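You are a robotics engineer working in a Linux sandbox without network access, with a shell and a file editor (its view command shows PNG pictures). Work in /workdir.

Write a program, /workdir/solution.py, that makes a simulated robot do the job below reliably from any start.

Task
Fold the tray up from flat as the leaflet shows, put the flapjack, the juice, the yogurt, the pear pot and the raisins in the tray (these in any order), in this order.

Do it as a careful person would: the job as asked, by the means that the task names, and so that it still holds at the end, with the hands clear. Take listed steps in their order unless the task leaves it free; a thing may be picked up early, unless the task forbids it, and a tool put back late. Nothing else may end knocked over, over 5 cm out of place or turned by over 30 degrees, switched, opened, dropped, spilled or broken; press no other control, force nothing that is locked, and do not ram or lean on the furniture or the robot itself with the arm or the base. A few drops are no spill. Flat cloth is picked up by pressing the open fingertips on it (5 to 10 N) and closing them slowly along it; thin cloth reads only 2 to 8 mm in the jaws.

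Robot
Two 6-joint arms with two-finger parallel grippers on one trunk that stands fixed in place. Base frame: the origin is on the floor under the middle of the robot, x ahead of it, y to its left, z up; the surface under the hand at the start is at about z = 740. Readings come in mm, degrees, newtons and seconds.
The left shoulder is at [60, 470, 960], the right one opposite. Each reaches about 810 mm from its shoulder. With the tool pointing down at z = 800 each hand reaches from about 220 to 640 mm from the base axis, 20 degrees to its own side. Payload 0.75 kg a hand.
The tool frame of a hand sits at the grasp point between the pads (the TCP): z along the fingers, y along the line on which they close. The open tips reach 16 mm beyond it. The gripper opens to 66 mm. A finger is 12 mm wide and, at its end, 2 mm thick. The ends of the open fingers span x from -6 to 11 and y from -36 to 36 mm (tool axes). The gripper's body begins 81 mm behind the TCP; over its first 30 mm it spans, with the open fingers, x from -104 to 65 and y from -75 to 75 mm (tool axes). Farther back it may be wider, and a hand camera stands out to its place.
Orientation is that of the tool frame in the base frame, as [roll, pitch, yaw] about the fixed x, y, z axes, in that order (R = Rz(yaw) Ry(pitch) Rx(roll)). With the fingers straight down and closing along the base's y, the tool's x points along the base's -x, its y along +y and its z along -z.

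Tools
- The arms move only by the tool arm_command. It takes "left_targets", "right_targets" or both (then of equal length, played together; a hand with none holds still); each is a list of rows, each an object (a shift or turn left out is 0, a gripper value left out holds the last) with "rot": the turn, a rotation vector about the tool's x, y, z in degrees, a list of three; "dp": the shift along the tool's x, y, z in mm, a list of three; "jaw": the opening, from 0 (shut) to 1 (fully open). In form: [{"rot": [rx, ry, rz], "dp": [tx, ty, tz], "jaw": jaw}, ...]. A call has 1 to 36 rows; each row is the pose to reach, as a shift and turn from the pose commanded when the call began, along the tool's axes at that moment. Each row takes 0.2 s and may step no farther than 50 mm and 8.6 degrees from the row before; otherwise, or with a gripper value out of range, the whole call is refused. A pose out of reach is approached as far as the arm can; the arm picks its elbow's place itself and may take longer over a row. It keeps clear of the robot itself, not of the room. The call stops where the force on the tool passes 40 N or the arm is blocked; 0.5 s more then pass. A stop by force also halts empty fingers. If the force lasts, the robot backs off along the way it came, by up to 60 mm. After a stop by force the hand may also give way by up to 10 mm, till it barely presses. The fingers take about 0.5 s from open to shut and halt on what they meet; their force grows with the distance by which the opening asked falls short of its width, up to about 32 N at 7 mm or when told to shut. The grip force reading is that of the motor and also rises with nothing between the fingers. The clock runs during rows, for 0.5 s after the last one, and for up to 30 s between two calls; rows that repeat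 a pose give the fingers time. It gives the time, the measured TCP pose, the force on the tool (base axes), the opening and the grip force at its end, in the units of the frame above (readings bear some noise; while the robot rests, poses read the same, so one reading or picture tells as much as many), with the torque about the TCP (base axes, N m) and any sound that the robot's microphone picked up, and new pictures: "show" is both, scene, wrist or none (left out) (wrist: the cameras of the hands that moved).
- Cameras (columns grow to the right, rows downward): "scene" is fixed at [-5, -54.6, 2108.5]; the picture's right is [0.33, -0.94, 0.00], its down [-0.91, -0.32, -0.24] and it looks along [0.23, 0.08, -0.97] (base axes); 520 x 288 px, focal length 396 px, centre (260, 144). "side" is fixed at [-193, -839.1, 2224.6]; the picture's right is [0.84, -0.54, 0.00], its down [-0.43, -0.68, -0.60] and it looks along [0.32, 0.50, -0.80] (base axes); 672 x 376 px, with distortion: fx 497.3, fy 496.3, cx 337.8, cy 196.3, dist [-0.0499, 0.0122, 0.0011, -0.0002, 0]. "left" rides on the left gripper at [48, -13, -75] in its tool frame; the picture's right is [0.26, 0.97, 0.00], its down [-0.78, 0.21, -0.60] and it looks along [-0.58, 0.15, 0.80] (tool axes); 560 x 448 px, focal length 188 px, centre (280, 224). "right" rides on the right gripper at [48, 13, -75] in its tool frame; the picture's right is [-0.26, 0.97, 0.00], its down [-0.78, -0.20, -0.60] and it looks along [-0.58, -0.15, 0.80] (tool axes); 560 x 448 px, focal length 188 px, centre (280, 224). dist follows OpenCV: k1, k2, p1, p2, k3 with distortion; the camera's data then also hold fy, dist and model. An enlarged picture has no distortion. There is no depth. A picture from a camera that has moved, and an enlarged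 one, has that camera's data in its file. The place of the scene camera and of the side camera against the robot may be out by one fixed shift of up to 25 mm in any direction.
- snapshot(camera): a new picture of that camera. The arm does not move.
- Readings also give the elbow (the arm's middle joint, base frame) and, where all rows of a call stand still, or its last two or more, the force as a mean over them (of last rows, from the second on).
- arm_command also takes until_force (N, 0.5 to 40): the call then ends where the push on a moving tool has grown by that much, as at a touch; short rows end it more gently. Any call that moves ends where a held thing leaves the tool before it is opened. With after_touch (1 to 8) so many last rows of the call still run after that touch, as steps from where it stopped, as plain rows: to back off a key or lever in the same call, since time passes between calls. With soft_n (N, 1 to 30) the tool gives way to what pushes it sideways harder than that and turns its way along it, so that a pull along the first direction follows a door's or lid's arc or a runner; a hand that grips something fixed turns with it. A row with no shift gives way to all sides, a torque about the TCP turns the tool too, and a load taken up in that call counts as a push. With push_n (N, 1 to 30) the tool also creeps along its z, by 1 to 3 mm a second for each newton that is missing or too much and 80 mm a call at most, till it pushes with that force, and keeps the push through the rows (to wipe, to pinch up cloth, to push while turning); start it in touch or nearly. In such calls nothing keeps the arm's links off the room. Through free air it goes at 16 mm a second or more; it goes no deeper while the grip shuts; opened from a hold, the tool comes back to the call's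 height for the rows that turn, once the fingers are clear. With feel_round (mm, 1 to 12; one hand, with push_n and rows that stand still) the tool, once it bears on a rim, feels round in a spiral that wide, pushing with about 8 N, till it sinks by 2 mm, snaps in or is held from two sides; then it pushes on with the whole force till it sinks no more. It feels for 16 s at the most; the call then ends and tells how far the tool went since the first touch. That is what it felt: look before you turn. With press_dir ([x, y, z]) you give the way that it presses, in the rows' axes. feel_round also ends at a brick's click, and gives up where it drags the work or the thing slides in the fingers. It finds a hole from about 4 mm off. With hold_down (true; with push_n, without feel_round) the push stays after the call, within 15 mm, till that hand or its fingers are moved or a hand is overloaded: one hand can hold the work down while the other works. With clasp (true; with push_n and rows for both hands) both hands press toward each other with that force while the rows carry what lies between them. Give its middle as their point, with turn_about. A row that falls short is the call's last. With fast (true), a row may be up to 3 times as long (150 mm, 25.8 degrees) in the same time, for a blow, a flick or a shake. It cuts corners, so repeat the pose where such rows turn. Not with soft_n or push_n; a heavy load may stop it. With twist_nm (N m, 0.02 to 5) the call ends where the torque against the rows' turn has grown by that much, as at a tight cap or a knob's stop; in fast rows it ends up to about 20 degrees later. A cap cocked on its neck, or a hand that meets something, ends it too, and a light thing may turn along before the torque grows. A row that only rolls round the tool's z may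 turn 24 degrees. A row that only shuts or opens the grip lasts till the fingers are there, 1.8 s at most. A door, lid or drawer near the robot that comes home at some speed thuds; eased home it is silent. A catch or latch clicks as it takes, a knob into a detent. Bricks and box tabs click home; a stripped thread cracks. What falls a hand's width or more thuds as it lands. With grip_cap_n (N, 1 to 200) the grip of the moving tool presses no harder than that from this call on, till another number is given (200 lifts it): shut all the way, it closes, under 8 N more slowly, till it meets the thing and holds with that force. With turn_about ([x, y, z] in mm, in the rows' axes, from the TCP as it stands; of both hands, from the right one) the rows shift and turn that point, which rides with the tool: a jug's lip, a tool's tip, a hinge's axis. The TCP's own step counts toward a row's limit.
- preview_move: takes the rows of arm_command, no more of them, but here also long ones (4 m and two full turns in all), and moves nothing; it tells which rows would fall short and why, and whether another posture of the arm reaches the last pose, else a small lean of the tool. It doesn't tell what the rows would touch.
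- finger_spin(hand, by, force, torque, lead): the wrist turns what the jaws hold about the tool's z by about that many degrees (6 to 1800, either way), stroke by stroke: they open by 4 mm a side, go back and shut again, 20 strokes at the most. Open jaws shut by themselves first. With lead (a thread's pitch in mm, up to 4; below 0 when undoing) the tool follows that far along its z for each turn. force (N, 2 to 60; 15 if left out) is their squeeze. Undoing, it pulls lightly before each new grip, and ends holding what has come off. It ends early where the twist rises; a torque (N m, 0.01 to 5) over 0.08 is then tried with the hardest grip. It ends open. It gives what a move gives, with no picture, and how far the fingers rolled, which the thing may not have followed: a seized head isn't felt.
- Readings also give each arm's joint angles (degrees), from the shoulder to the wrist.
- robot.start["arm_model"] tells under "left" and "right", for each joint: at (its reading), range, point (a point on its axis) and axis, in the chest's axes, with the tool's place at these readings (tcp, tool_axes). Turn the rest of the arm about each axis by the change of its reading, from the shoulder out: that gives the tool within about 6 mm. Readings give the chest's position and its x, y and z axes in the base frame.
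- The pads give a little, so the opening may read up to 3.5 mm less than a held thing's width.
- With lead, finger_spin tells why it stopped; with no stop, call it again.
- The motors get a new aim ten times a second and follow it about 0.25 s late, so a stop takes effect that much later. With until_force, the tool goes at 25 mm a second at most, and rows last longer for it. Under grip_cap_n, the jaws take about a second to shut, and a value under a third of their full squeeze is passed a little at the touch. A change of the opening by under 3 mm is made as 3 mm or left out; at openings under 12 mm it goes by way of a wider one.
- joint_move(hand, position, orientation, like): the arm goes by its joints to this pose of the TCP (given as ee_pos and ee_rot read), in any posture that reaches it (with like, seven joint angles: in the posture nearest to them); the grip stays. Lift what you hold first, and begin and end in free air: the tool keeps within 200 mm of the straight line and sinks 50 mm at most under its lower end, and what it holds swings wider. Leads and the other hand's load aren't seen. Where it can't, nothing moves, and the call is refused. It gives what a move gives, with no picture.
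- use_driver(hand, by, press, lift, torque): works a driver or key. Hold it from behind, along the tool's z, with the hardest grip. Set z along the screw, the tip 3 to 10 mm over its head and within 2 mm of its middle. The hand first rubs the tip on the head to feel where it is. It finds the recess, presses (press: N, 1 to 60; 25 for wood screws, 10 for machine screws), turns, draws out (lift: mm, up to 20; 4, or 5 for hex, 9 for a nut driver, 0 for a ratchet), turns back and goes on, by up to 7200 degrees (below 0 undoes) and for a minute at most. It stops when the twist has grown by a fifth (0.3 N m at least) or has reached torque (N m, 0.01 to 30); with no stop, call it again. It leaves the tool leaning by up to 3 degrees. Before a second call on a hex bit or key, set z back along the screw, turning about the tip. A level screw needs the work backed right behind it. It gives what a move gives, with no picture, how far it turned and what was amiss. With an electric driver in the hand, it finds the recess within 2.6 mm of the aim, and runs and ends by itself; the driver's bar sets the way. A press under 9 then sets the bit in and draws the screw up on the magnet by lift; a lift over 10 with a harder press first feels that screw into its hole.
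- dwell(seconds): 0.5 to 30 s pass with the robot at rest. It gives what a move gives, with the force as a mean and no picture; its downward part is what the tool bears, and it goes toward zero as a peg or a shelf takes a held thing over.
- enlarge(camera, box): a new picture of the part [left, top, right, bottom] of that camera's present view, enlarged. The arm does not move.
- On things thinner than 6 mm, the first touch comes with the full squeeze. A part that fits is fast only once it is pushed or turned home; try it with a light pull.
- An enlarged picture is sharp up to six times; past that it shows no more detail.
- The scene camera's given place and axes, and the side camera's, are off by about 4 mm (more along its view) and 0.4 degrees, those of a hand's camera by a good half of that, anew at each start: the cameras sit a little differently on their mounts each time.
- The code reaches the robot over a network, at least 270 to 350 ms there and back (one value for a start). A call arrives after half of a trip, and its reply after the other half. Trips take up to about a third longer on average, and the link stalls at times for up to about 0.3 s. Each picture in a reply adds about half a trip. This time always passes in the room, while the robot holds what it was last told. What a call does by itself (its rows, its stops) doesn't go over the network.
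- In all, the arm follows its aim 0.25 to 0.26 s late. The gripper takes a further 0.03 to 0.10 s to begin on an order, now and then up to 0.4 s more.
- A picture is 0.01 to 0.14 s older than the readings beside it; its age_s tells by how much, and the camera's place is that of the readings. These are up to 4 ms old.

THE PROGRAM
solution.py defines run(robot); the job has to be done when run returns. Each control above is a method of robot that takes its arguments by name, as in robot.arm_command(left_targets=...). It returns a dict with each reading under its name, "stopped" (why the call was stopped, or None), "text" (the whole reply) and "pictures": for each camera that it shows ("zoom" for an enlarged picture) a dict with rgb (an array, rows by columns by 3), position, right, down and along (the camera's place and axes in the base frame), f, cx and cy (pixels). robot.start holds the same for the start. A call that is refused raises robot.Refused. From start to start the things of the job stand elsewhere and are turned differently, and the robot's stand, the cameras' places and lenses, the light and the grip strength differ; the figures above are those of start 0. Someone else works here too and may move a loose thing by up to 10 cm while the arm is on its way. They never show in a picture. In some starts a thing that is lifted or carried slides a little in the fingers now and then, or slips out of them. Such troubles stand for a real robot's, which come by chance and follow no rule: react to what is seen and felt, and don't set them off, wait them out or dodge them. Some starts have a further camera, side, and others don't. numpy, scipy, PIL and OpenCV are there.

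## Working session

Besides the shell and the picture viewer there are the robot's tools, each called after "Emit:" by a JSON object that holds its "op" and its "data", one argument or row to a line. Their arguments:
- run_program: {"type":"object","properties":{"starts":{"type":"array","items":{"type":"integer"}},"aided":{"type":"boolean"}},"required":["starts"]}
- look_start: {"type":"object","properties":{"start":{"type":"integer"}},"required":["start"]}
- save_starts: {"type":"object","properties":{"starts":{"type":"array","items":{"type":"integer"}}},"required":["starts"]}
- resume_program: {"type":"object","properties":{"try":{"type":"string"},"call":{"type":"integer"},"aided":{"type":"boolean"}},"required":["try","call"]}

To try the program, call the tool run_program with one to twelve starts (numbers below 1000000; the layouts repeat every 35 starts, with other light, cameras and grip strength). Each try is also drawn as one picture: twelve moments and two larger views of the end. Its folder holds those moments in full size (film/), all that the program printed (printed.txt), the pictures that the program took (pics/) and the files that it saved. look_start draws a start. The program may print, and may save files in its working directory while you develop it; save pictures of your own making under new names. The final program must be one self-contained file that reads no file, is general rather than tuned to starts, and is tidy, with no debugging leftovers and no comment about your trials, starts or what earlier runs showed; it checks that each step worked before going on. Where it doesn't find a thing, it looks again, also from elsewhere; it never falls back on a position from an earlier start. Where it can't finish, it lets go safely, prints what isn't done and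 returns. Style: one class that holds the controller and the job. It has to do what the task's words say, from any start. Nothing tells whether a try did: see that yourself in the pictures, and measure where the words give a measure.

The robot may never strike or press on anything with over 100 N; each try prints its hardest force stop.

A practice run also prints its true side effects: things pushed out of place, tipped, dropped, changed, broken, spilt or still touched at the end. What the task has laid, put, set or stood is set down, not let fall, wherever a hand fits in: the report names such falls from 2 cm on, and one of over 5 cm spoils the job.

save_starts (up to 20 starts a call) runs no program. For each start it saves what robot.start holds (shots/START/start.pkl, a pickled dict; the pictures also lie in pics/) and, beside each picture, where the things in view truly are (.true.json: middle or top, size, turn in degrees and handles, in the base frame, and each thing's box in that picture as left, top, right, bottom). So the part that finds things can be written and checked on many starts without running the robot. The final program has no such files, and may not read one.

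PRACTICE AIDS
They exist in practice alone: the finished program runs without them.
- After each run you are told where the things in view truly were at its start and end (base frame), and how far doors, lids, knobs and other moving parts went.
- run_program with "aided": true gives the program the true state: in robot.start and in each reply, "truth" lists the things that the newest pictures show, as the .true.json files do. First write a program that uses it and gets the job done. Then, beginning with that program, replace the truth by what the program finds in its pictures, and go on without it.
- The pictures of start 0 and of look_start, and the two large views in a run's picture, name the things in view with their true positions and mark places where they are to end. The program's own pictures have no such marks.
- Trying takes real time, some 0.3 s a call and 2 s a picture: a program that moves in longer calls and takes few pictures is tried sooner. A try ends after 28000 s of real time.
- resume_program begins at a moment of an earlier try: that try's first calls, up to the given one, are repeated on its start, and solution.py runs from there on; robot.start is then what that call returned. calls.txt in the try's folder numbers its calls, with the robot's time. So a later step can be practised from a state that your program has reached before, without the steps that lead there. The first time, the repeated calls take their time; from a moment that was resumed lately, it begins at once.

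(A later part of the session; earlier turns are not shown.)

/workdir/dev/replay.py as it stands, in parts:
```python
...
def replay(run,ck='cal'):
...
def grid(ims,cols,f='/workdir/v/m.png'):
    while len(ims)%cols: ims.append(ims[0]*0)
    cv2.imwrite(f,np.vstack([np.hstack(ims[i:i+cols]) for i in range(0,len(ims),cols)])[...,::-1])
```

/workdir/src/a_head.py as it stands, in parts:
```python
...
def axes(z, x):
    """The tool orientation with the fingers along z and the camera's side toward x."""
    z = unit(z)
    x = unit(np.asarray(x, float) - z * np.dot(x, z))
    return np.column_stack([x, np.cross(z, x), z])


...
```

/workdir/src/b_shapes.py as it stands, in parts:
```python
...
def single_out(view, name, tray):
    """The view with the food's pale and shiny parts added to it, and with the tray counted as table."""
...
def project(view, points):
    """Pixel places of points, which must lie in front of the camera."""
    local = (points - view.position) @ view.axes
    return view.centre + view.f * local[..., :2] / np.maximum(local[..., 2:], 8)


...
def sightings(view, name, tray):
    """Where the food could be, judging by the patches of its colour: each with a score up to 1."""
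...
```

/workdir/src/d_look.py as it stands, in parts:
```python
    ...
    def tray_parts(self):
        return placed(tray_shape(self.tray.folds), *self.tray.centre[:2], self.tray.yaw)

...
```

Emit:
{"op": "run_program", "data": {
  "starts": [27,11,15,23],
  "aided": true
}}

```text
start 27: the program ran to its end; ended at 242 s after 175 calls; force stops 0; side effects: none; picture: runs/046_start27/film.png
truly, at the start (base frame, mm): tray middle [409.0, -243.0, 741.0], turned -57.0 degrees; flapjack middle [380.0, -602.0, 751.0], turned 102.0 degrees; tray inside top [413.0, -241.0, 743.0], turned -57.0 degrees; juice middle [230.0, 170.0, 792.0], turned -96.0 degrees; yogurt middle [260.0, -460.0, 783.0], turned -173.0 degrees; pear pot middle [370.0, -457.0, 764.0], turned 58.0 degrees; raisins middle [356.0, 271.0, 776.0], turned 121.0 degrees; tray left inner wall middle [301.0, -75.0, 741.0], turned to 0.0 degrees (shut 90.0, open 0.0); tray left wall top middle [317.0, -100.0, 741.0], turned to 0.0 degrees (shut 90.0, open 0.0); tray left outer wall middle [333.0, -125.0, 741.0], turned to 0.0 degrees (shut 90.0, open 0.0); tray left back ear middle [416.0, -66.0, 741.0], turned to 0.0 degrees (shut 90.0, open 0.0); tray left front ear middle [245.0, -177.0, 741.0], turned to 0.0 degrees (shut 90.0, open 0.0); tray front wall middle [323.0, -299.0, 741.0], turned to 0.0 degrees (shut 90.0, open 0.0); tray right front ear middle [402.0, -419.0, 741.0], turned to 0.0 degrees (shut 90.0, open 0.0); tray back wall middle [496.0, -187.0, 741.0], turned to 0.0 degrees (shut 90.0, open 0.0); tray right outer wall middle [485.0, -360.0, 741.0], turned to 0.0 degrees (shut 90.0, open 0.0)
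truly, at the end (base frame, mm): tray middle [409.0, -243.0, 741.0], turned -57.0 degrees; flapjack middle [380.0, -602.0, 751.0], turned 102.0 degrees; tray inside top [413.0, -241.0, 743.0], turned -57.0 degrees; juice middle [230.0, 170.0, 792.0], turned -96.0 degrees; yogurt middle [260.0, -460.0, 783.0], turned -173.0 degrees; pear pot middle [370.0, -457.0, 764.0], turned 58.0 degrees; raisins middle [356.0, 271.0, 776.0], turned 121.0 degrees; tray right front ear middle [402.0, -419.0, 741.0], turned to 0.0 degrees (shut 90.0, open 0.0); tray front wall middle [323.0, -299.0, 741.0], turned to 0.0 degrees (shut 90.0, open 0.0); tray right outer wall middle [485.0, -360.0, 741.0], turned to 0.0 degrees (shut 90.0, open 0.0); tray right wall top middle [501.0, -385.0, 741.0], turned to 0.0 degrees (shut 90.0, open 0.0); tray right inner wall middle [517.0, -410.0, 741.0], turned to 0.0 degrees (shut 90.0, open 0.0); tray right back ear middle [573.0, -309.0, 741.0], turned to 0.0 degrees (shut 90.0, open 0.0); tray left front ear middle [245.0, -177.0, 741.0], turned to 0.0 degrees (shut 90.0, open 0.0); tray back wall middle [496.0, -187.0, 741.0], turned to 0.0 degrees (shut 90.0, open 0.0); tray left outer wall middle [333.0, -125.0, 741.0], turned to 0.0 degrees (shut 90.0, open 0.0)
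truly, parts that move: tray left inner wall turns from 90 (shut) to 0 (open) degrees: 0 at the start, 0 to 0 on the way, 0 at the end; tray left wall top turns from 90 (shut) to 0 (open) degrees: 0 at the start, 0 to 0 on the way, 0 at the end; tray left outer wall turns from 90 (shut) to 0 (open) degrees: 0 at the start, 0 to 0 on the way, 0 at the end; tray left back ear turns from 90 (shut) to 0 (open) degrees: 0 at the start, 0 to 0 on the way, 0 at the end; tray left front ear turns from 90 (shut) to 0 (open) degrees: 0 at the start, 0 to 0 on the way, 0 at the end; tray front wall turns from 90 (shut) to 0 (open) degrees: 0 at the start, 0 to 0 on the way, 0 at the end; tray right front ear turns from 90 (shut) to 0 (open) degrees: 0 at the start, 0 to 0 on the way, 0 at the end; tray back wall turns from 90 (shut) to 0 (open) degrees: 0 at the start, 0 to 0 on the way, 0 at the end
tray namespace(folds={}, centre=array([ 404.5, -244.7,  740. ]), yaw=np.float64(-57.2951513614307)) {'name': 'tray', 'centre': [409.0, -243.0, 741.0], 'size': [226.0, 153.0, 3.0], 'yaw': -57.0, 'tilt': 0, 'foot_top_z': [740.0, 743.0]} pose [398. -45. -90.] views 23 t 81.0
== checkpoint survey call 55
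SETBACK the juice does not stay in one place

start 11: the program ran to its end; ended at 227 s after 141 calls; force stops 0; side effects: none; picture: runs/046_start11/film.png
truly, at the start (base frame, mm): tray middle [281.0, -92.0, 741.0], turned -105.0 degrees; flapjack middle [446.0, -327.0, 751.0], turned 150.0 degrees; tray inside top [285.0, -93.0, 743.0], turned -105.0 degrees; juice middle [417.0, 224.0, 792.0], turned 81.0 degrees; yogurt middle [295.0, -381.0, 783.0], turned -62.0 degrees; pear pot middle [423.0, -514.0, 764.0], turned 51.0 degrees; raisins middle [338.0, 216.0, 776.0], turned -173.0 degrees; tray left outer wall middle [317.0, 43.0, 741.0], turned to 0.0 degrees (shut 90.0, open 0.0); tray left back ear middle [417.0, 21.0, 741.0], turned to 0.0 degrees (shut 90.0, open 0.0); tray left wall top middle [325.0, 72.0, 741.0], turned to 0.0 degrees (shut 90.0, open 0.0); tray left inner wall middle [333.0, 101.0, 741.0], turned to 0.0 degrees (shut 90.0, open 0.0); tray back wall middle [381.0, -119.0, 741.0], turned to 0.0 degrees (shut 90.0, open 0.0); tray left front ear middle [220.0, 74.0, 741.0], turned to 0.0 degrees (shut 90.0, open 0.0); tray front wall middle [181.0, -65.0, 741.0], turned to 0.0 degrees (shut 90.0, open 0.0); tray right back ear middle [342.0, -258.0, 741.0], turned to 0.0 degrees (shut 90.0, open 0.0); leaflet middle [662.0, -19.0, 873.0], turned -97.0 degrees
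truly, at the end (base frame, mm): tray middle [379.0, -44.0, 741.0], turned -90.0 degrees; flapjack middle [526.0, -401.0, 751.0], turned 151.0 degrees; tray inside top [383.0, -44.0, 743.0], turned -90.0 degrees; juice middle [418.0, 380.0, 792.0], turned 81.0 degrees; yogurt middle [284.0, -479.0, 783.0], turned -61.0 degrees; pear pot middle [423.0, -514.0, 764.0], turned 51.0 degrees; raisins middle [280.0, 280.0, 776.0], turned -173.0 degrees; tray right inner wall middle [378.0, -243.0, 742.0], turned to -0.0 degrees (shut 90.0, open 0.0); tray right wall top middle [378.0, -213.0, 742.0], turned to -0.0 degrees (shut 90.0, open 0.0); tray right outer wall middle [379.0, -184.0, 742.0], turned to 0.0 degrees (shut 90.0, open 0.0); tray right front ear middle [277.0, -187.0, 742.0], turned to 0.0 degrees (shut 90.0, open 0.0); tray right back ear middle [480.0, -188.0, 742.0], turned to 0.0 degrees (shut 90.0, open 0.0); tray left inner wall middle [380.0, 156.0, 742.0], turned to -0.0 degrees (shut 90.0, open 0.0); disposables pack middle [689.0, 509.0, 810.0], turned -94.0 degrees; tray left wall top middle [380.0, 126.0, 742.0], turned to -0.0 degrees (shut 90.0, open 0.0); tray left front ear middle [278.0, 101.0, 742.0], turned to 0.0 degrees (shut 90.0, open 0.0)
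truly, parts that move: tray left outer wall turns from 90 (shut) to 0 (open) degrees: 0 at the start, 0 to 0.2 on the way, 0.1 at the end; tray left back ear turns from 90 (shut) to 0 (open) degrees: 0 at the start, 0 to 0 on the way, 0 at the end; tray left wall top turns from 90 (shut) to 0 (open) degrees: 0 at the start, 0 to 0 on the way, -0 at the end; tray left inner wall turns from 90 (shut) to 0 (open) degrees: 0 at the start, 0 to 0 on the way, -0 at the end; tray back wall turns from 90 (shut) to 0 (open) degrees: 0 at the start, 0 to 0 on the way, 0 at the end; tray left front ear turns from 90 (shut) to 0 (open) degrees: 0 at the start, 0 to 0 on the way, 0 at the end; tray front wall turns from 90 (shut) to 0 (open) degrees: 0 at the start, 0 to 0.2 on the way, 0.2 at the end; tray right back ear turns from 90 (shut) to 0 (open) degrees: 0 at the start, 0 to 0 on the way, 0 at the end
792.0] 81.0 0
PLAN yogurt right w 42 lean 0 gcost 3 cost 7 from [ 290.7 -381.1  783. ] to [ 280. -480.  783.] spin 0 lift 25 t 104.4
 68 over    err [ 0.1 -0.6 -0.3] y -0.5 z 93.7 w 66.0 0.0
 69 around  err [ 1.3 -0.3  0.1] y -0.2 z 31.1 w 66.0 0.0
 70 held    err [ 0.8 -0.9 -1.3] y -0.9 z 29.7 w 40.8 4.6
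 72 low     err [-0.8 -0.5 -0.4] y -0.6 z 41.3 w 40.8 4.2
 73 down    err [1.  0.9 0.5] y 1.0 z 28.7 w 40.8 5.1
  seen yogurt [ 280.2 -479.1  783. ] -4 1.0 0.98 true [284.0, -479.0, 783.0] -61.0 0
PLAN raisins left w 24 lean 0 gcost 8 cost 11 from [337.3 214.7 776. ] to [280. 280. 776.] spin 0 lift 25 t 129.3
 84 over    err [-0.2 -0.1 -0.1] y -0.1 z 79.9 w 48.2 0.0
 85 around  err [ 0.5 -0.1  0.3] y -0.2 z 42.3 w 48.2 0.0
 86 held    err [ 0.3 -0.2  0. ] y -0.3 z 42.0 w 23.5 7.5
 88 low     err [-0.2  0.6  1.3] y 0.6 z 55.3 w 23.5 7.4
 89 down    err [ 0.3 -0.4  1.3] y -0.4 z 41.8 w 23.5 7.6
  seen raisins [280.  280.2 776. ] 6 1.0 0.95 true [280.0, 280.0, 776.0] -173.0 0
PLAN flapjack right w 36 lean 0 gcost 4 cost 9 from [ 440.9 -326.5  751. ] to [ 520. -400.  751.] spin 0 lift 25 t 155.2
100 over    err [-0.6  0.5 -2.8] y -0.2 z 27.2 w 59.5 0.0
101 around  err [-0.8 -0.2 -0.5] y 0.6 z 2.5 w 59.5 0.0
102 held    err [-1.  -1.1 -2.8] y 1.4 z 0.2 w 35.8 3.2
104 low     err [ 0.5 -0.1 -0.5] y -0.1 z 11.7 w 35.8 3.4
105 down    err [ 0.1 -0.   1.6] y -0.0 z 0.3 w 35.8 3.1
  seen flapjack [ 521.6 -400.1  751. ] 151 1.0 0.95 true [526.0, -401.0, 751.0] 151.0 0
== checkpoint clear call 110
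114 pressed   r tip [45.9  7.2  4.3] err [ 1.3  1.2 -0.5] F [-4.6  1.7 13. ] w 65.8  ([281.0, -92.0, 741.0], -105.0, 0)
116 slid      r tip [-28.8  97.    4. ] err [ 3.  -7.2  1.2] F [ 9.2 -8.1 22.8] w 65.5  ([369.0, -44.0, 741.0], -93.0, 0)
slid [366.4 -44.3 740. ] -93.00741496674465 [371.0, -44.0, 741.0] -93.0 t 193.8
124 pressed   r tip [44.6  0.9  4.3] err [-0.4 -0.3 -0.5] F [-5.6  5.2 16.1] w 65.5  ([370.0, -44.0, 741.0], -93.0, 0)
126 slid      r tip [44.5  8.7  4.3] err [-0.3 -8.5  1.5] F [  5.3 -11.7  21.9] w 65.0  ([376.0, -43.0, 741.0], -91.0, 0)
slid [374.4 -43.1 740. ] -91.2193359881575 [379.0, -43.0, 741.0] -91.0 t 208.6
134 pressed   r tip [46.5  1.2  3.8] err [ 1.5  0.7 -1. ] F [-6.8  5.4 17.9] w 65.8  ([378.0, -44.0, 741.0], -91.0, 0)
136 slid      r tip [47.5  1.7  4.2] err [ 0.7 -5.3  1.4] F [ 8.3 -9.8 21.3] w 64.8  ([378.0, -44.0, 741.0], -91.0, 0)
slid [375.3 -44.  740. ] -90.78351437549142 [379.0, -44.0, 741.0] -90.0 t 223.6
== checkpoint slid call 141

start 15: the program ran to its end; ended at 278 s after 175 calls; force stops 0; side effects: none; picture: runs/046_start15/film.png
truly, at the start (base frame, mm): tray middle [326.0, -91.0, 741.0], turned -94.0 degrees; flapjack middle [516.0, -149.0, 751.0], turned -21.0 degrees; tray inside top [330.0, -92.0, 743.0], turned -94.0 degrees; juice middle [393.0, 282.0, 792.0], turned -75.0 degrees; yogurt middle [266.0, -418.0, 783.0], turned -125.0 degrees; pear pot middle [388.0, -432.0, 764.0], turned -44.0 degrees; raisins middle [208.0, 176.0, 776.0], turned -131.0 degrees; tray left wall top middle [337.0, 78.0, 741.0], turned to 0.0 degrees (shut 90.0, open 0.0); tray left outer wall middle [335.0, 48.0, 741.0], turned to 0.0 degrees (shut 90.0, open 0.0); tray left inner wall middle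 [338.0, 107.0, 741.0], turned to 0.0 degrees (shut 90.0, open 0.0); tray left back ear middle [436.0, 46.0, 741.0], turned to 0.0 degrees (shut 90.0, open 0.0); tray left front ear middle [233.0, 59.0, 741.0], turned to 0.0 degrees (shut 90.0, open 0.0); tray back wall middle [429.0, -98.0, 741.0], turned to 0.0 degrees (shut 90.0, open 0.0); tray front wall middle [223.0, -85.0, 741.0], turned to 0.0 degrees (shut 90.0, open 0.0); tray right back ear middle [418.0, -242.0, 741.0], turned to 0.0 degrees (shut 90.0, open 0.0); tray right inner wall middle [313.0, -290.0, 741.0], turned to 0.0 degrees (shut 90.0, open 0.0)
truly, at the end (base frame, mm): tray middle [397.0, -47.0, 741.0], turned -89.0 degrees; flapjack middle [523.0, -384.0, 751.0], turned -36.0 degrees; tray inside top [401.0, -47.0, 743.0], turned -89.0 degrees; juice middle [385.0, 376.0, 792.0], turned -75.0 degrees; yogurt middle [266.0, -418.0, 783.0], turned -125.0 degrees; pear pot middle [380.0, -500.0, 764.0], turned -45.0 degrees; raisins middle [208.0, 176.0, 776.0], turned -131.0 degrees; tray right inner wall middle [399.0, -246.0, 742.0], turned to -0.0 degrees (shut 90.0, open 0.0); tray right wall top middle [399.0, -217.0, 742.0], turned to -0.0 degrees (shut 90.0, open 0.0); tray right front ear middle [297.0, -192.0, 742.0], turned to 0.1 degrees (shut 90.0, open 0.0); tray right outer wall middle [398.0, -187.0, 742.0], turned to 0.0 degrees (shut 90.0, open 0.0); tray left inner wall middle [394.0, 152.0, 742.0], turned to -0.0 degrees (shut 90.0, open 0.0); tray right back ear middle [500.0, -190.0, 742.0], turned to 0.0 degrees (shut 90.0, open 0.0); tray left wall top middle [395.0, 123.0, 742.0], turned to -0.0 degrees (shut 90.0, open 0.0); tray left front ear middle [293.0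, 96.0, 742.0], turned to 0.0 degrees (shut 90.0, open 0.0); tray left outer wall middle [395.0, 93.0, 742.0], turned to 0.2 degrees (shut 90.0, open 0.0)
truly, parts that move: tray left wall top turns from 90 (shut) to 0 (open) degrees: 0 at the start, 0 to 0 on the way, -0 at the end; tray left outer wall turns from 90 (shut) to 0 (open) degrees: 0 at the start, 0 to 0.3 on the way, 0.2 at the end; tray left inner wall turns from 90 (shut) to 0 (open) degrees: 0 at the start, 0 to 0 on the way, -0 at the end; tray left back ear turns from 90 (shut) to 0 (open) degrees: 0 at the start, 0 to 0 on the way, 0 at the end; tray left front ear turns from 90 (shut) to 0 (open) degrees: 0 at the start, 0 to 0 on the way, 0 at the end; tray back wall turns from 90 (shut) to 0 (open) degrees: 0 at the start, 0 to 0.1 on the way, 0.1 at the end; tray front wall turns from 90 (shut) to 0 (open) degrees: 0 at the start, 0 to 0.1 on the way, 0.1 at the end; tray right back ear turns from 90 (shut) to 0 (open) degrees: 0 at the start, 0 to 0 on the way, 0 at the end
 call 99
PLAN juice left w 38 lean 0 gcost 6 cost 10 from [389.4 285.1 792.5] to [380.  380.  792.5] spin 0 lift 25 t 159.1
104 over    err [-0.6 -0.5  0.1] y 0.7 z 113.1 w 62.1 0.1
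105 around  err [-0.  -0.8 -0.5] y 0.3 z 71.5 w 62.1 0.1
106 held    err [-0.3  0.7 -2.8] y 0.0 z 69.2 w 37.4 6.7
108 low     err [-0.3  1.2 -1. ] y -0.1 z 80.2 w 37.4 7.0
109 down    err [ 0.7 -0.3  1.5] y -0.6 z 69.1 w 37.4 7.1
  seen juice [381.7 379.4 792.5] 107 1.0 0.85 true [385.0, 376.0, 792.0] -75.0 0
PLAN pear pot right w 56 lean 0 gcost 1 cost 5 from [ 387.7 -430.   764. ] to [ 380. -500.  764.] spin 0 lift 25 t 184.9
120 over    err [ 0.  -0.5 -0.3] y -0.5 z 55.7 w 65.9 0.0
121 around  err [-0.7  0.9 -0.3] y 0.9 z 25.7 w 65.9 0.0
122 held    err [-0.5  1.2 -1.5] y 1.2 z 24.5 w 49.6 5.2
124 low     err [-0.5 -0.  -0. ] y -0.0 z 36.4 w 49.6 5.5
125 down    err [-0.7  1.  -1.4] y 1.0 z 21.6 w 49.1 4.1
  seen pear pot [ 380.8 -498.5  764. ] 1 1.0 0.95 true [380.0, -500.0, 764.0] -45.0 0
PLAN flapjack right w 36 lean 0 gcost 11 cost 21 from [ 515.7 -145.6  751. ] to [ 520. -380.  751.] spin -15 lift 25 t 206.8
134 over    err [ 0.2 -2.5 -5.2] y 2.2 z 24.8 w 59.8 0.1
135 around  err [-0.3 -0.2 -1.6] y 0.3 z 1.4 w 59.8 0.4
136 held    err [-1.2  0.3 -1.5] y 0.1 z 1.5 w 35.7 3.4
138 low     err [ 0.  -0.8  0.2] y 0.6 z 13.7 w 35.7 3.8
139 down    err [ 2.5 -0.4  1.4] y -1.1 z 1.5 w 35.7 4.2
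  seen flapjack [ 523.2 -381.2  751. ] 145 1.0 0.97 true [523.0, -384.0, 751.0] -36.0 0
== checkpoint clear call 144
148 pressed   r tip [44.   2.2  6.1] err [-1.   1.   1.3] F [-6.   4.1 17.2] w 65.8  ([326.0, -92.0, 741.0], -94.0, 0)
150 slid      r tip [-4.1 70.5  6.2] err [-1.  -4.2  3.4] F [  7.3 -11.2  23.8] w 65.4  ([387.0, -49.0, 741.0], -89.0, 0)
slid [388.2 -45.7 740. ] -89.00016491236141 [389.0, -49.0, 741.0] -89.0 t 245.0
158 pressed   r tip [44.2  2.   6.5] err [-0.8  2.4  1.7] F [-7.5  7.6 16.6] w 65.9  ([390.0, -48.0, 741.0], -89.0, 0)
160 slid      r tip [43.4  4.7  6.3] err [-1.1 -3.9  3.5] F [  6.3 -10.5  22.8] w 65.4  ([392.0, -47.0, 741.0], -89.0, 0)
slid [392.9 -43.7 740. ] -88.75438791053415 [394.0, -47.0, 741.0] -89.0 t 259.8
168 pressed   r tip [43.9  0.2  6.6] err [-1.1  0.7  1.8] F [-6.6  5.4 17.8] w 65.8  ([394.0, -47.0, 741.0], -89.0, 0)
170 slid      r tip [43.8  0.4  6.4] err [-2.5 -3.2  3.6] F [ 5.2 -8.9 23.2] w 65.8  ([394.0, -47.0, 741.0], -89.0, 0)
slid [395.8 -43.9 740. ] -89.06269727934182 [397.0, -47.0, 741.0] -89.0 t 274.3
== checkpoint slid call 175

start 23: the program ran to its end; ended at 202 s after 128 calls; force stops 0; side effects: none; picture: runs/046_start23/film.png
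truly, at the start (base frame, mm): tray middle [402.0, -79.0, 741.0], turned 139.0 degrees; flapjack middle [542.0, -415.0, 751.0], turned 174.0 degrees; tray inside top [399.0, -82.0, 743.0], turned 139.0 degrees; juice middle [473.0, 291.0, 792.0], turned -93.0 degrees; yogurt middle [330.0, -370.0, 783.0], turned -162.0 degrees; pear pot middle [334.0, -514.0, 764.0], turned -144.0 degrees; raisins middle [327.0, 307.0, 776.0], turned 113.0 degrees; tray right outer wall middle [296.0, 12.0, 741.0], turned to 0.0 degrees (shut 90.0, open 0.0); tray right front ear middle [360.0, 92.0, 741.0], turned to 0.0 degrees (shut 90.0, open 0.0); tray right wall top middle [274.0, 32.0, 741.0], turned to 0.0 degrees (shut 90.0, open 0.0); tray right inner wall middle [251.0, 51.0, 741.0], turned to 0.0 degrees (shut 90.0, open 0.0); tray front wall middle [470.0, -1.0, 741.0], turned to 0.0 degrees (shut 90.0, open 0.0); tray left back ear middle [445.0, -251.0, 741.0], turned to 0.0 degrees (shut 90.0, open 0.0); tray right back ear middle [226.0, -62.0, 741.0], turned to 0.0 degrees (shut 90.0, open 0.0); tray back wall middle [335.0, -158.0, 741.0], turned to 0.0 degrees (shut 90.0, open 0.0); tray left outer wall middle [508.0, -171.0, 741.0], turned to 0.0 degrees (shut 90.0, open 0.0)
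truly, at the end (base frame, mm): tray middle [369.0, -42.0, 741.0], turned 128.0 degrees; flapjack middle [542.0, -415.0, 751.0], turned 174.0 degrees; tray inside top [366.0, -44.0, 743.0], turned 128.0 degrees; juice middle [484.0, 377.0, 792.0], turned -93.0 degrees; yogurt middle [263.0, -363.0, 783.0], turned -162.0 degrees; pear pot middle [334.0, -514.0, 764.0], turned -144.0 degrees; raisins middle [284.0, 259.0, 776.0], turned 113.0 degrees; tray left back ear middle [379.0, -218.0, 742.0], turned to 0.0 degrees (shut 90.0, open 0.0); tray left inner wall middle [493.0, -198.0, 742.0], turned to -0.0 degrees (shut 90.0, open 0.0); tray left wall top middle [475.0, -175.0, 742.0], turned to -0.0 degrees (shut 90.0, open 0.0); tray right front ear middle [359.0, 135.0, 742.0], turned to 0.0 degrees (shut 90.0, open 0.0); tray left outer wall middle [456.0, -151.0, 742.0], turned to 0.0 degrees (shut 90.0, open 0.0); tray right inner wall middle [245.0, 115.0, 742.0], turned to 0.0 degrees (shut 90.0, open 0.0); tray back wall middle [288.0, -106.0, 742.0], turned to 0.0 degrees (shut 90.0, open 0.0); tray right wall top middle [264.0, 92.0, 742.0], turned to 0.0 degrees (shut 90.0, open 0.0)
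truly, parts that move: tray right outer wall turns from 90 (shut) to 0 (open) degrees: 0 at the start, 0 to 0 on the way, 0 at the end; tray right front ear turns from 90 (shut) to 0 (open) degrees: 0 at the start, 0 to 0 on the way, 0 at the end; tray right wall top turns from 90 (shut) to 0 (open) degrees: 0 at the start, 0 to 0 on the way, 0 at the end; tray right inner wall turns from 90 (shut) to 0 (open) degrees: 0 at the start, 0 to 0 on the way, 0 at the end; tray front wall turns from 90 (shut) to 0 (open) degrees: 0 at the start, 0 to 0 on the way, 0 at the end; tray left back ear turns from 90 (shut) to 0 (open) degrees: 0 at the start, 0 to 0 on the way, 0 at the end; tray right back ear turns from 90 (shut) to 0 (open) degrees: 0 at the start, 0 to 0 on the way, 0 at the end; tray back wall turns from 90 (shut) to 0 (open) degrees: 0 at the start, 0 to 0 on the way, 0 at the end
2.3
== checkpoint survey call 49
PLAN juice left w 38 lean 0 gcost 5 cost 10 from [471.  292.5 792.5] to [480.  380.  792.5] spin 0 lift 25 t 77.4
 54 over    err [-0.7  0.1 -1.4] y 0.7 z 111.6 w 61.9 0.0
 55 around  err [0.3 0.9 0.3] y -0.3 z 72.3 w 61.9 0.1
 56 held    err [-0.5  1.6 -1.2] y 0.6 z 70.8 w 37.2 6.2
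 58 low     err [0.3 1.  1. ] y -0.2 z 83.9 w 37.2 6.9
 59 down    err [-0.1 -0.6  1.2] y 0.1 z 70.6 w 37.2 6.5
  seen juice [481.1 378.2 792.5] 88 1.0 0.96 true [484.0, 377.0, 792.0] -93.0 0
PLAN yogurt right w 42 lean 0 gcost 3 cost 10 from [ 328.  -366.6  783. ] to [ 260. -360.  783.] spin 0 lift 25 t 101.9
 70 over    err [-0.  -0.8 -0.2] y -0.8 z 93.8 w 65.9 0.2
 71 around  err [-0.  -0.8 -0.7] y -0.8 z 30.3 w 65.9 0.2
 72 held    err [-0.6 -0.9 -2.2] y -0.9 z 28.8 w 40.7 4.9
 74 low     err [-0.9  0.2 -1.4] y 0.2 z 39.4 w 40.7 4.6
 75 down    err [0.  0.3 0.9] y 0.3 z 28.2 w 40.9 4.8
  seen yogurt [ 260.3 -360.3  783. ] 1 1.0 0.97 true [263.0, -363.0, 783.0] -162.0 0
PLAN raisins left w 24 lean 0 gcost 5 cost 8 from [325.  308.7 776. ] to [280. 260. 776.] spin 0 lift 25 t 127.3
 86 over    err [ 0.6 -0.   1. ] y -0.5 z 81.0 w 48.1 0.1
 87 around  err [ 0.8 -0.4  0.3] y -0.6 z 42.3 w 48.1 0.1
 88 held    err [ 0.2  0.1 -1.1] y -0.2 z 40.9 w 23.6 7.3
 90 low     err [-0.8 -1.6  0.3] y 1.4 z 53.1 w 23.6 7.0
 91 down    err [1.1 0.4 1.7] y -1.2 z 41.1 w 23.6 7.5
  seen raisins [281.5 261.4 776. ] 113 1.0 0.95 true [284.0, 259.0, 776.0] 113.0 0
== checkpoint clear call 96
101 pressed   r tip [ 40.6 -18.1   3.6] err [-0.3  0.7 -1.2] F [ 1.   5.1 20.5] w 65.7  ([402.0, -79.0, 741.0], 139.0, 0)
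103 slid      r tip [ -5.7 -24.8   4.1] err [ 4.4 -4.1  1.3] F [ 4.7  1.9 11.6] w 65.9  ([373.0, -43.0, 741.0], 130.0, 0)
slid [371. -39. 740.] -49.93958833245216 [373.0, -41.0, 741.0] 130.0 t 165.2
111 pressed   r tip [ 41.6 -16.6   3.9] err [-0.7 -1.2 -0.9] F [ 0.1  3.3 20.6] w 65.4  ([373.0, -40.0, 741.0], 130.0, 0)
113 slid      r tip [ 44.2 -24.6   4. ] err [-0.2 -2.4  1.2] F [1.6 8.3 8.5] w 65.9  ([371.0, -42.0, 741.0], 129.0, 0)
slid [370.  -39.1 740. ] -50.78110955839736 [372.0, -41.0, 741.0] 129.0 t 181.7
121 pressed   r tip [ 42.5 -15.8   3.6] err [ 0.1 -0.7 -1.2] F [-0.3  5.8 18.9] w 65.7  ([372.0, -41.0, 741.0], 129.0, 0)
123 slid      r tip [ 46.  -25.1   4. ] err [ 0.4 -4.6  1.2] F [2.  5.3 9.5] w 65.7  ([369.0, -42.0, 741.0], 128.0, 0)
slid [367.1 -39.5 740. ] -51.71735075660308 [369.0, -42.0, 741.0] 128.0 t 198.1
== checkpoint slid call 128
```

```bash
cd /workdir && cat > /tmp/t9.py <<'EOF'
exec(open('/workdir/dev/replay.py').read())
ims=[]
for run,n,lo,hi in (('046_start27','juice',56,90),('046_start15','raisins',20,99)):
    j,V,T=replay(run,'survey'); k=0
    for v in V:
        c=np.array(T[n]['centre']); u=project(v,c)
        if lo<=v.n<=hi and (c-v.position)@v.axes[:,2]>30 and 0<u[0]<560 and 0<u[1]<350 and np.linalg.norm(c-v.position)<400 and k<6:
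            k+=1; S=sightings(v,n,j.tray_parts()); print(run,v.n,u,[(round(s.score,2),s.position-c,round(s.R[2,2],1)) for s in S])
            w=single_out(v,n,j.tray_parts()); u=u.astype(int).clip([90,90],[470,358]); cr=np.s_[u[1]-90:u[1]+90,u[0]-90:u[0]+90]
            m=np.dstack([w.masks[n],w.masks['table']*.6,1-v.open])*255
            ims.append(cv2.resize(np.hstack([v.rgb[cr],m[cr].clip(0,255).astype(np.uint8)]),None,fx=1.45,fy=1.45,interpolation=0))
grid(ims,3)
EOF
python3 /tmp/t9.py
```

```text
046_start27 57 [288.4 142.6] [(np.float64(0.57), array([-4.4, -0.1,  0.5]), np.float64(1.0)), (np.float64(0.32), array([-20.5, -21.9, -33. ]), np.float64(0.0)), (np.float64(0.3), array([-19.8, -21.8, -28. ]), np.float64(0.0))]
046_start27 75 [60.8 19.7] [(np.float64(0.71), array([-4.4,  1.3,  0.5]), np.float64(1.0)), (np.float64(0.53), array([  0.5, -20.5, -33. ]), np.float64(0.0)), (np.float64(0.69), array([ -0.4, -27.4, -28. ]), np.float64(0.0))]
046_start27 77 [287.2 142.8] [(np.float64(0.58), array([-4.2,  0.1,  0.5]), np.float64(1.0)), (np.float64(0.35), array([-18.2, -24.2, -33. ]), np.float64(0.0)), (np.float64(0.33), array([-13.8, -25.1, -28. ]), np.float64(0.0))]
046_start15 24 [ 24.1 166.5] []
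046_start15 26 [131.9 267.3] []
046_start15 34 [376.1 241.4] []
046_start15 36 [310.  303.5] [(np.float64(0.51), array([-1.6, -2.2,  0. ]), np.float64(1.0)), (np.float64(0.39), array([-11.4,  23.7, -24. ]), np.float64(0.0)), (np.float64(0.4), array([ -6.6,   3. , -10. ]), np.float64(0.0))]
046_start15 38 [158.3 278.6] []
046_start15 58 [258.3  44.9] [(np.float64(0.48), array([-0.4,  1.6,  0. ]), np.float64(1.0)), (np.float64(0.4), array([-16.3,   0.8, -24. ]), np.float64(0.0)), (np.float64(0.38), array([ -5. ,  -7.4, -10. ]), np.float64(0.0))]
```

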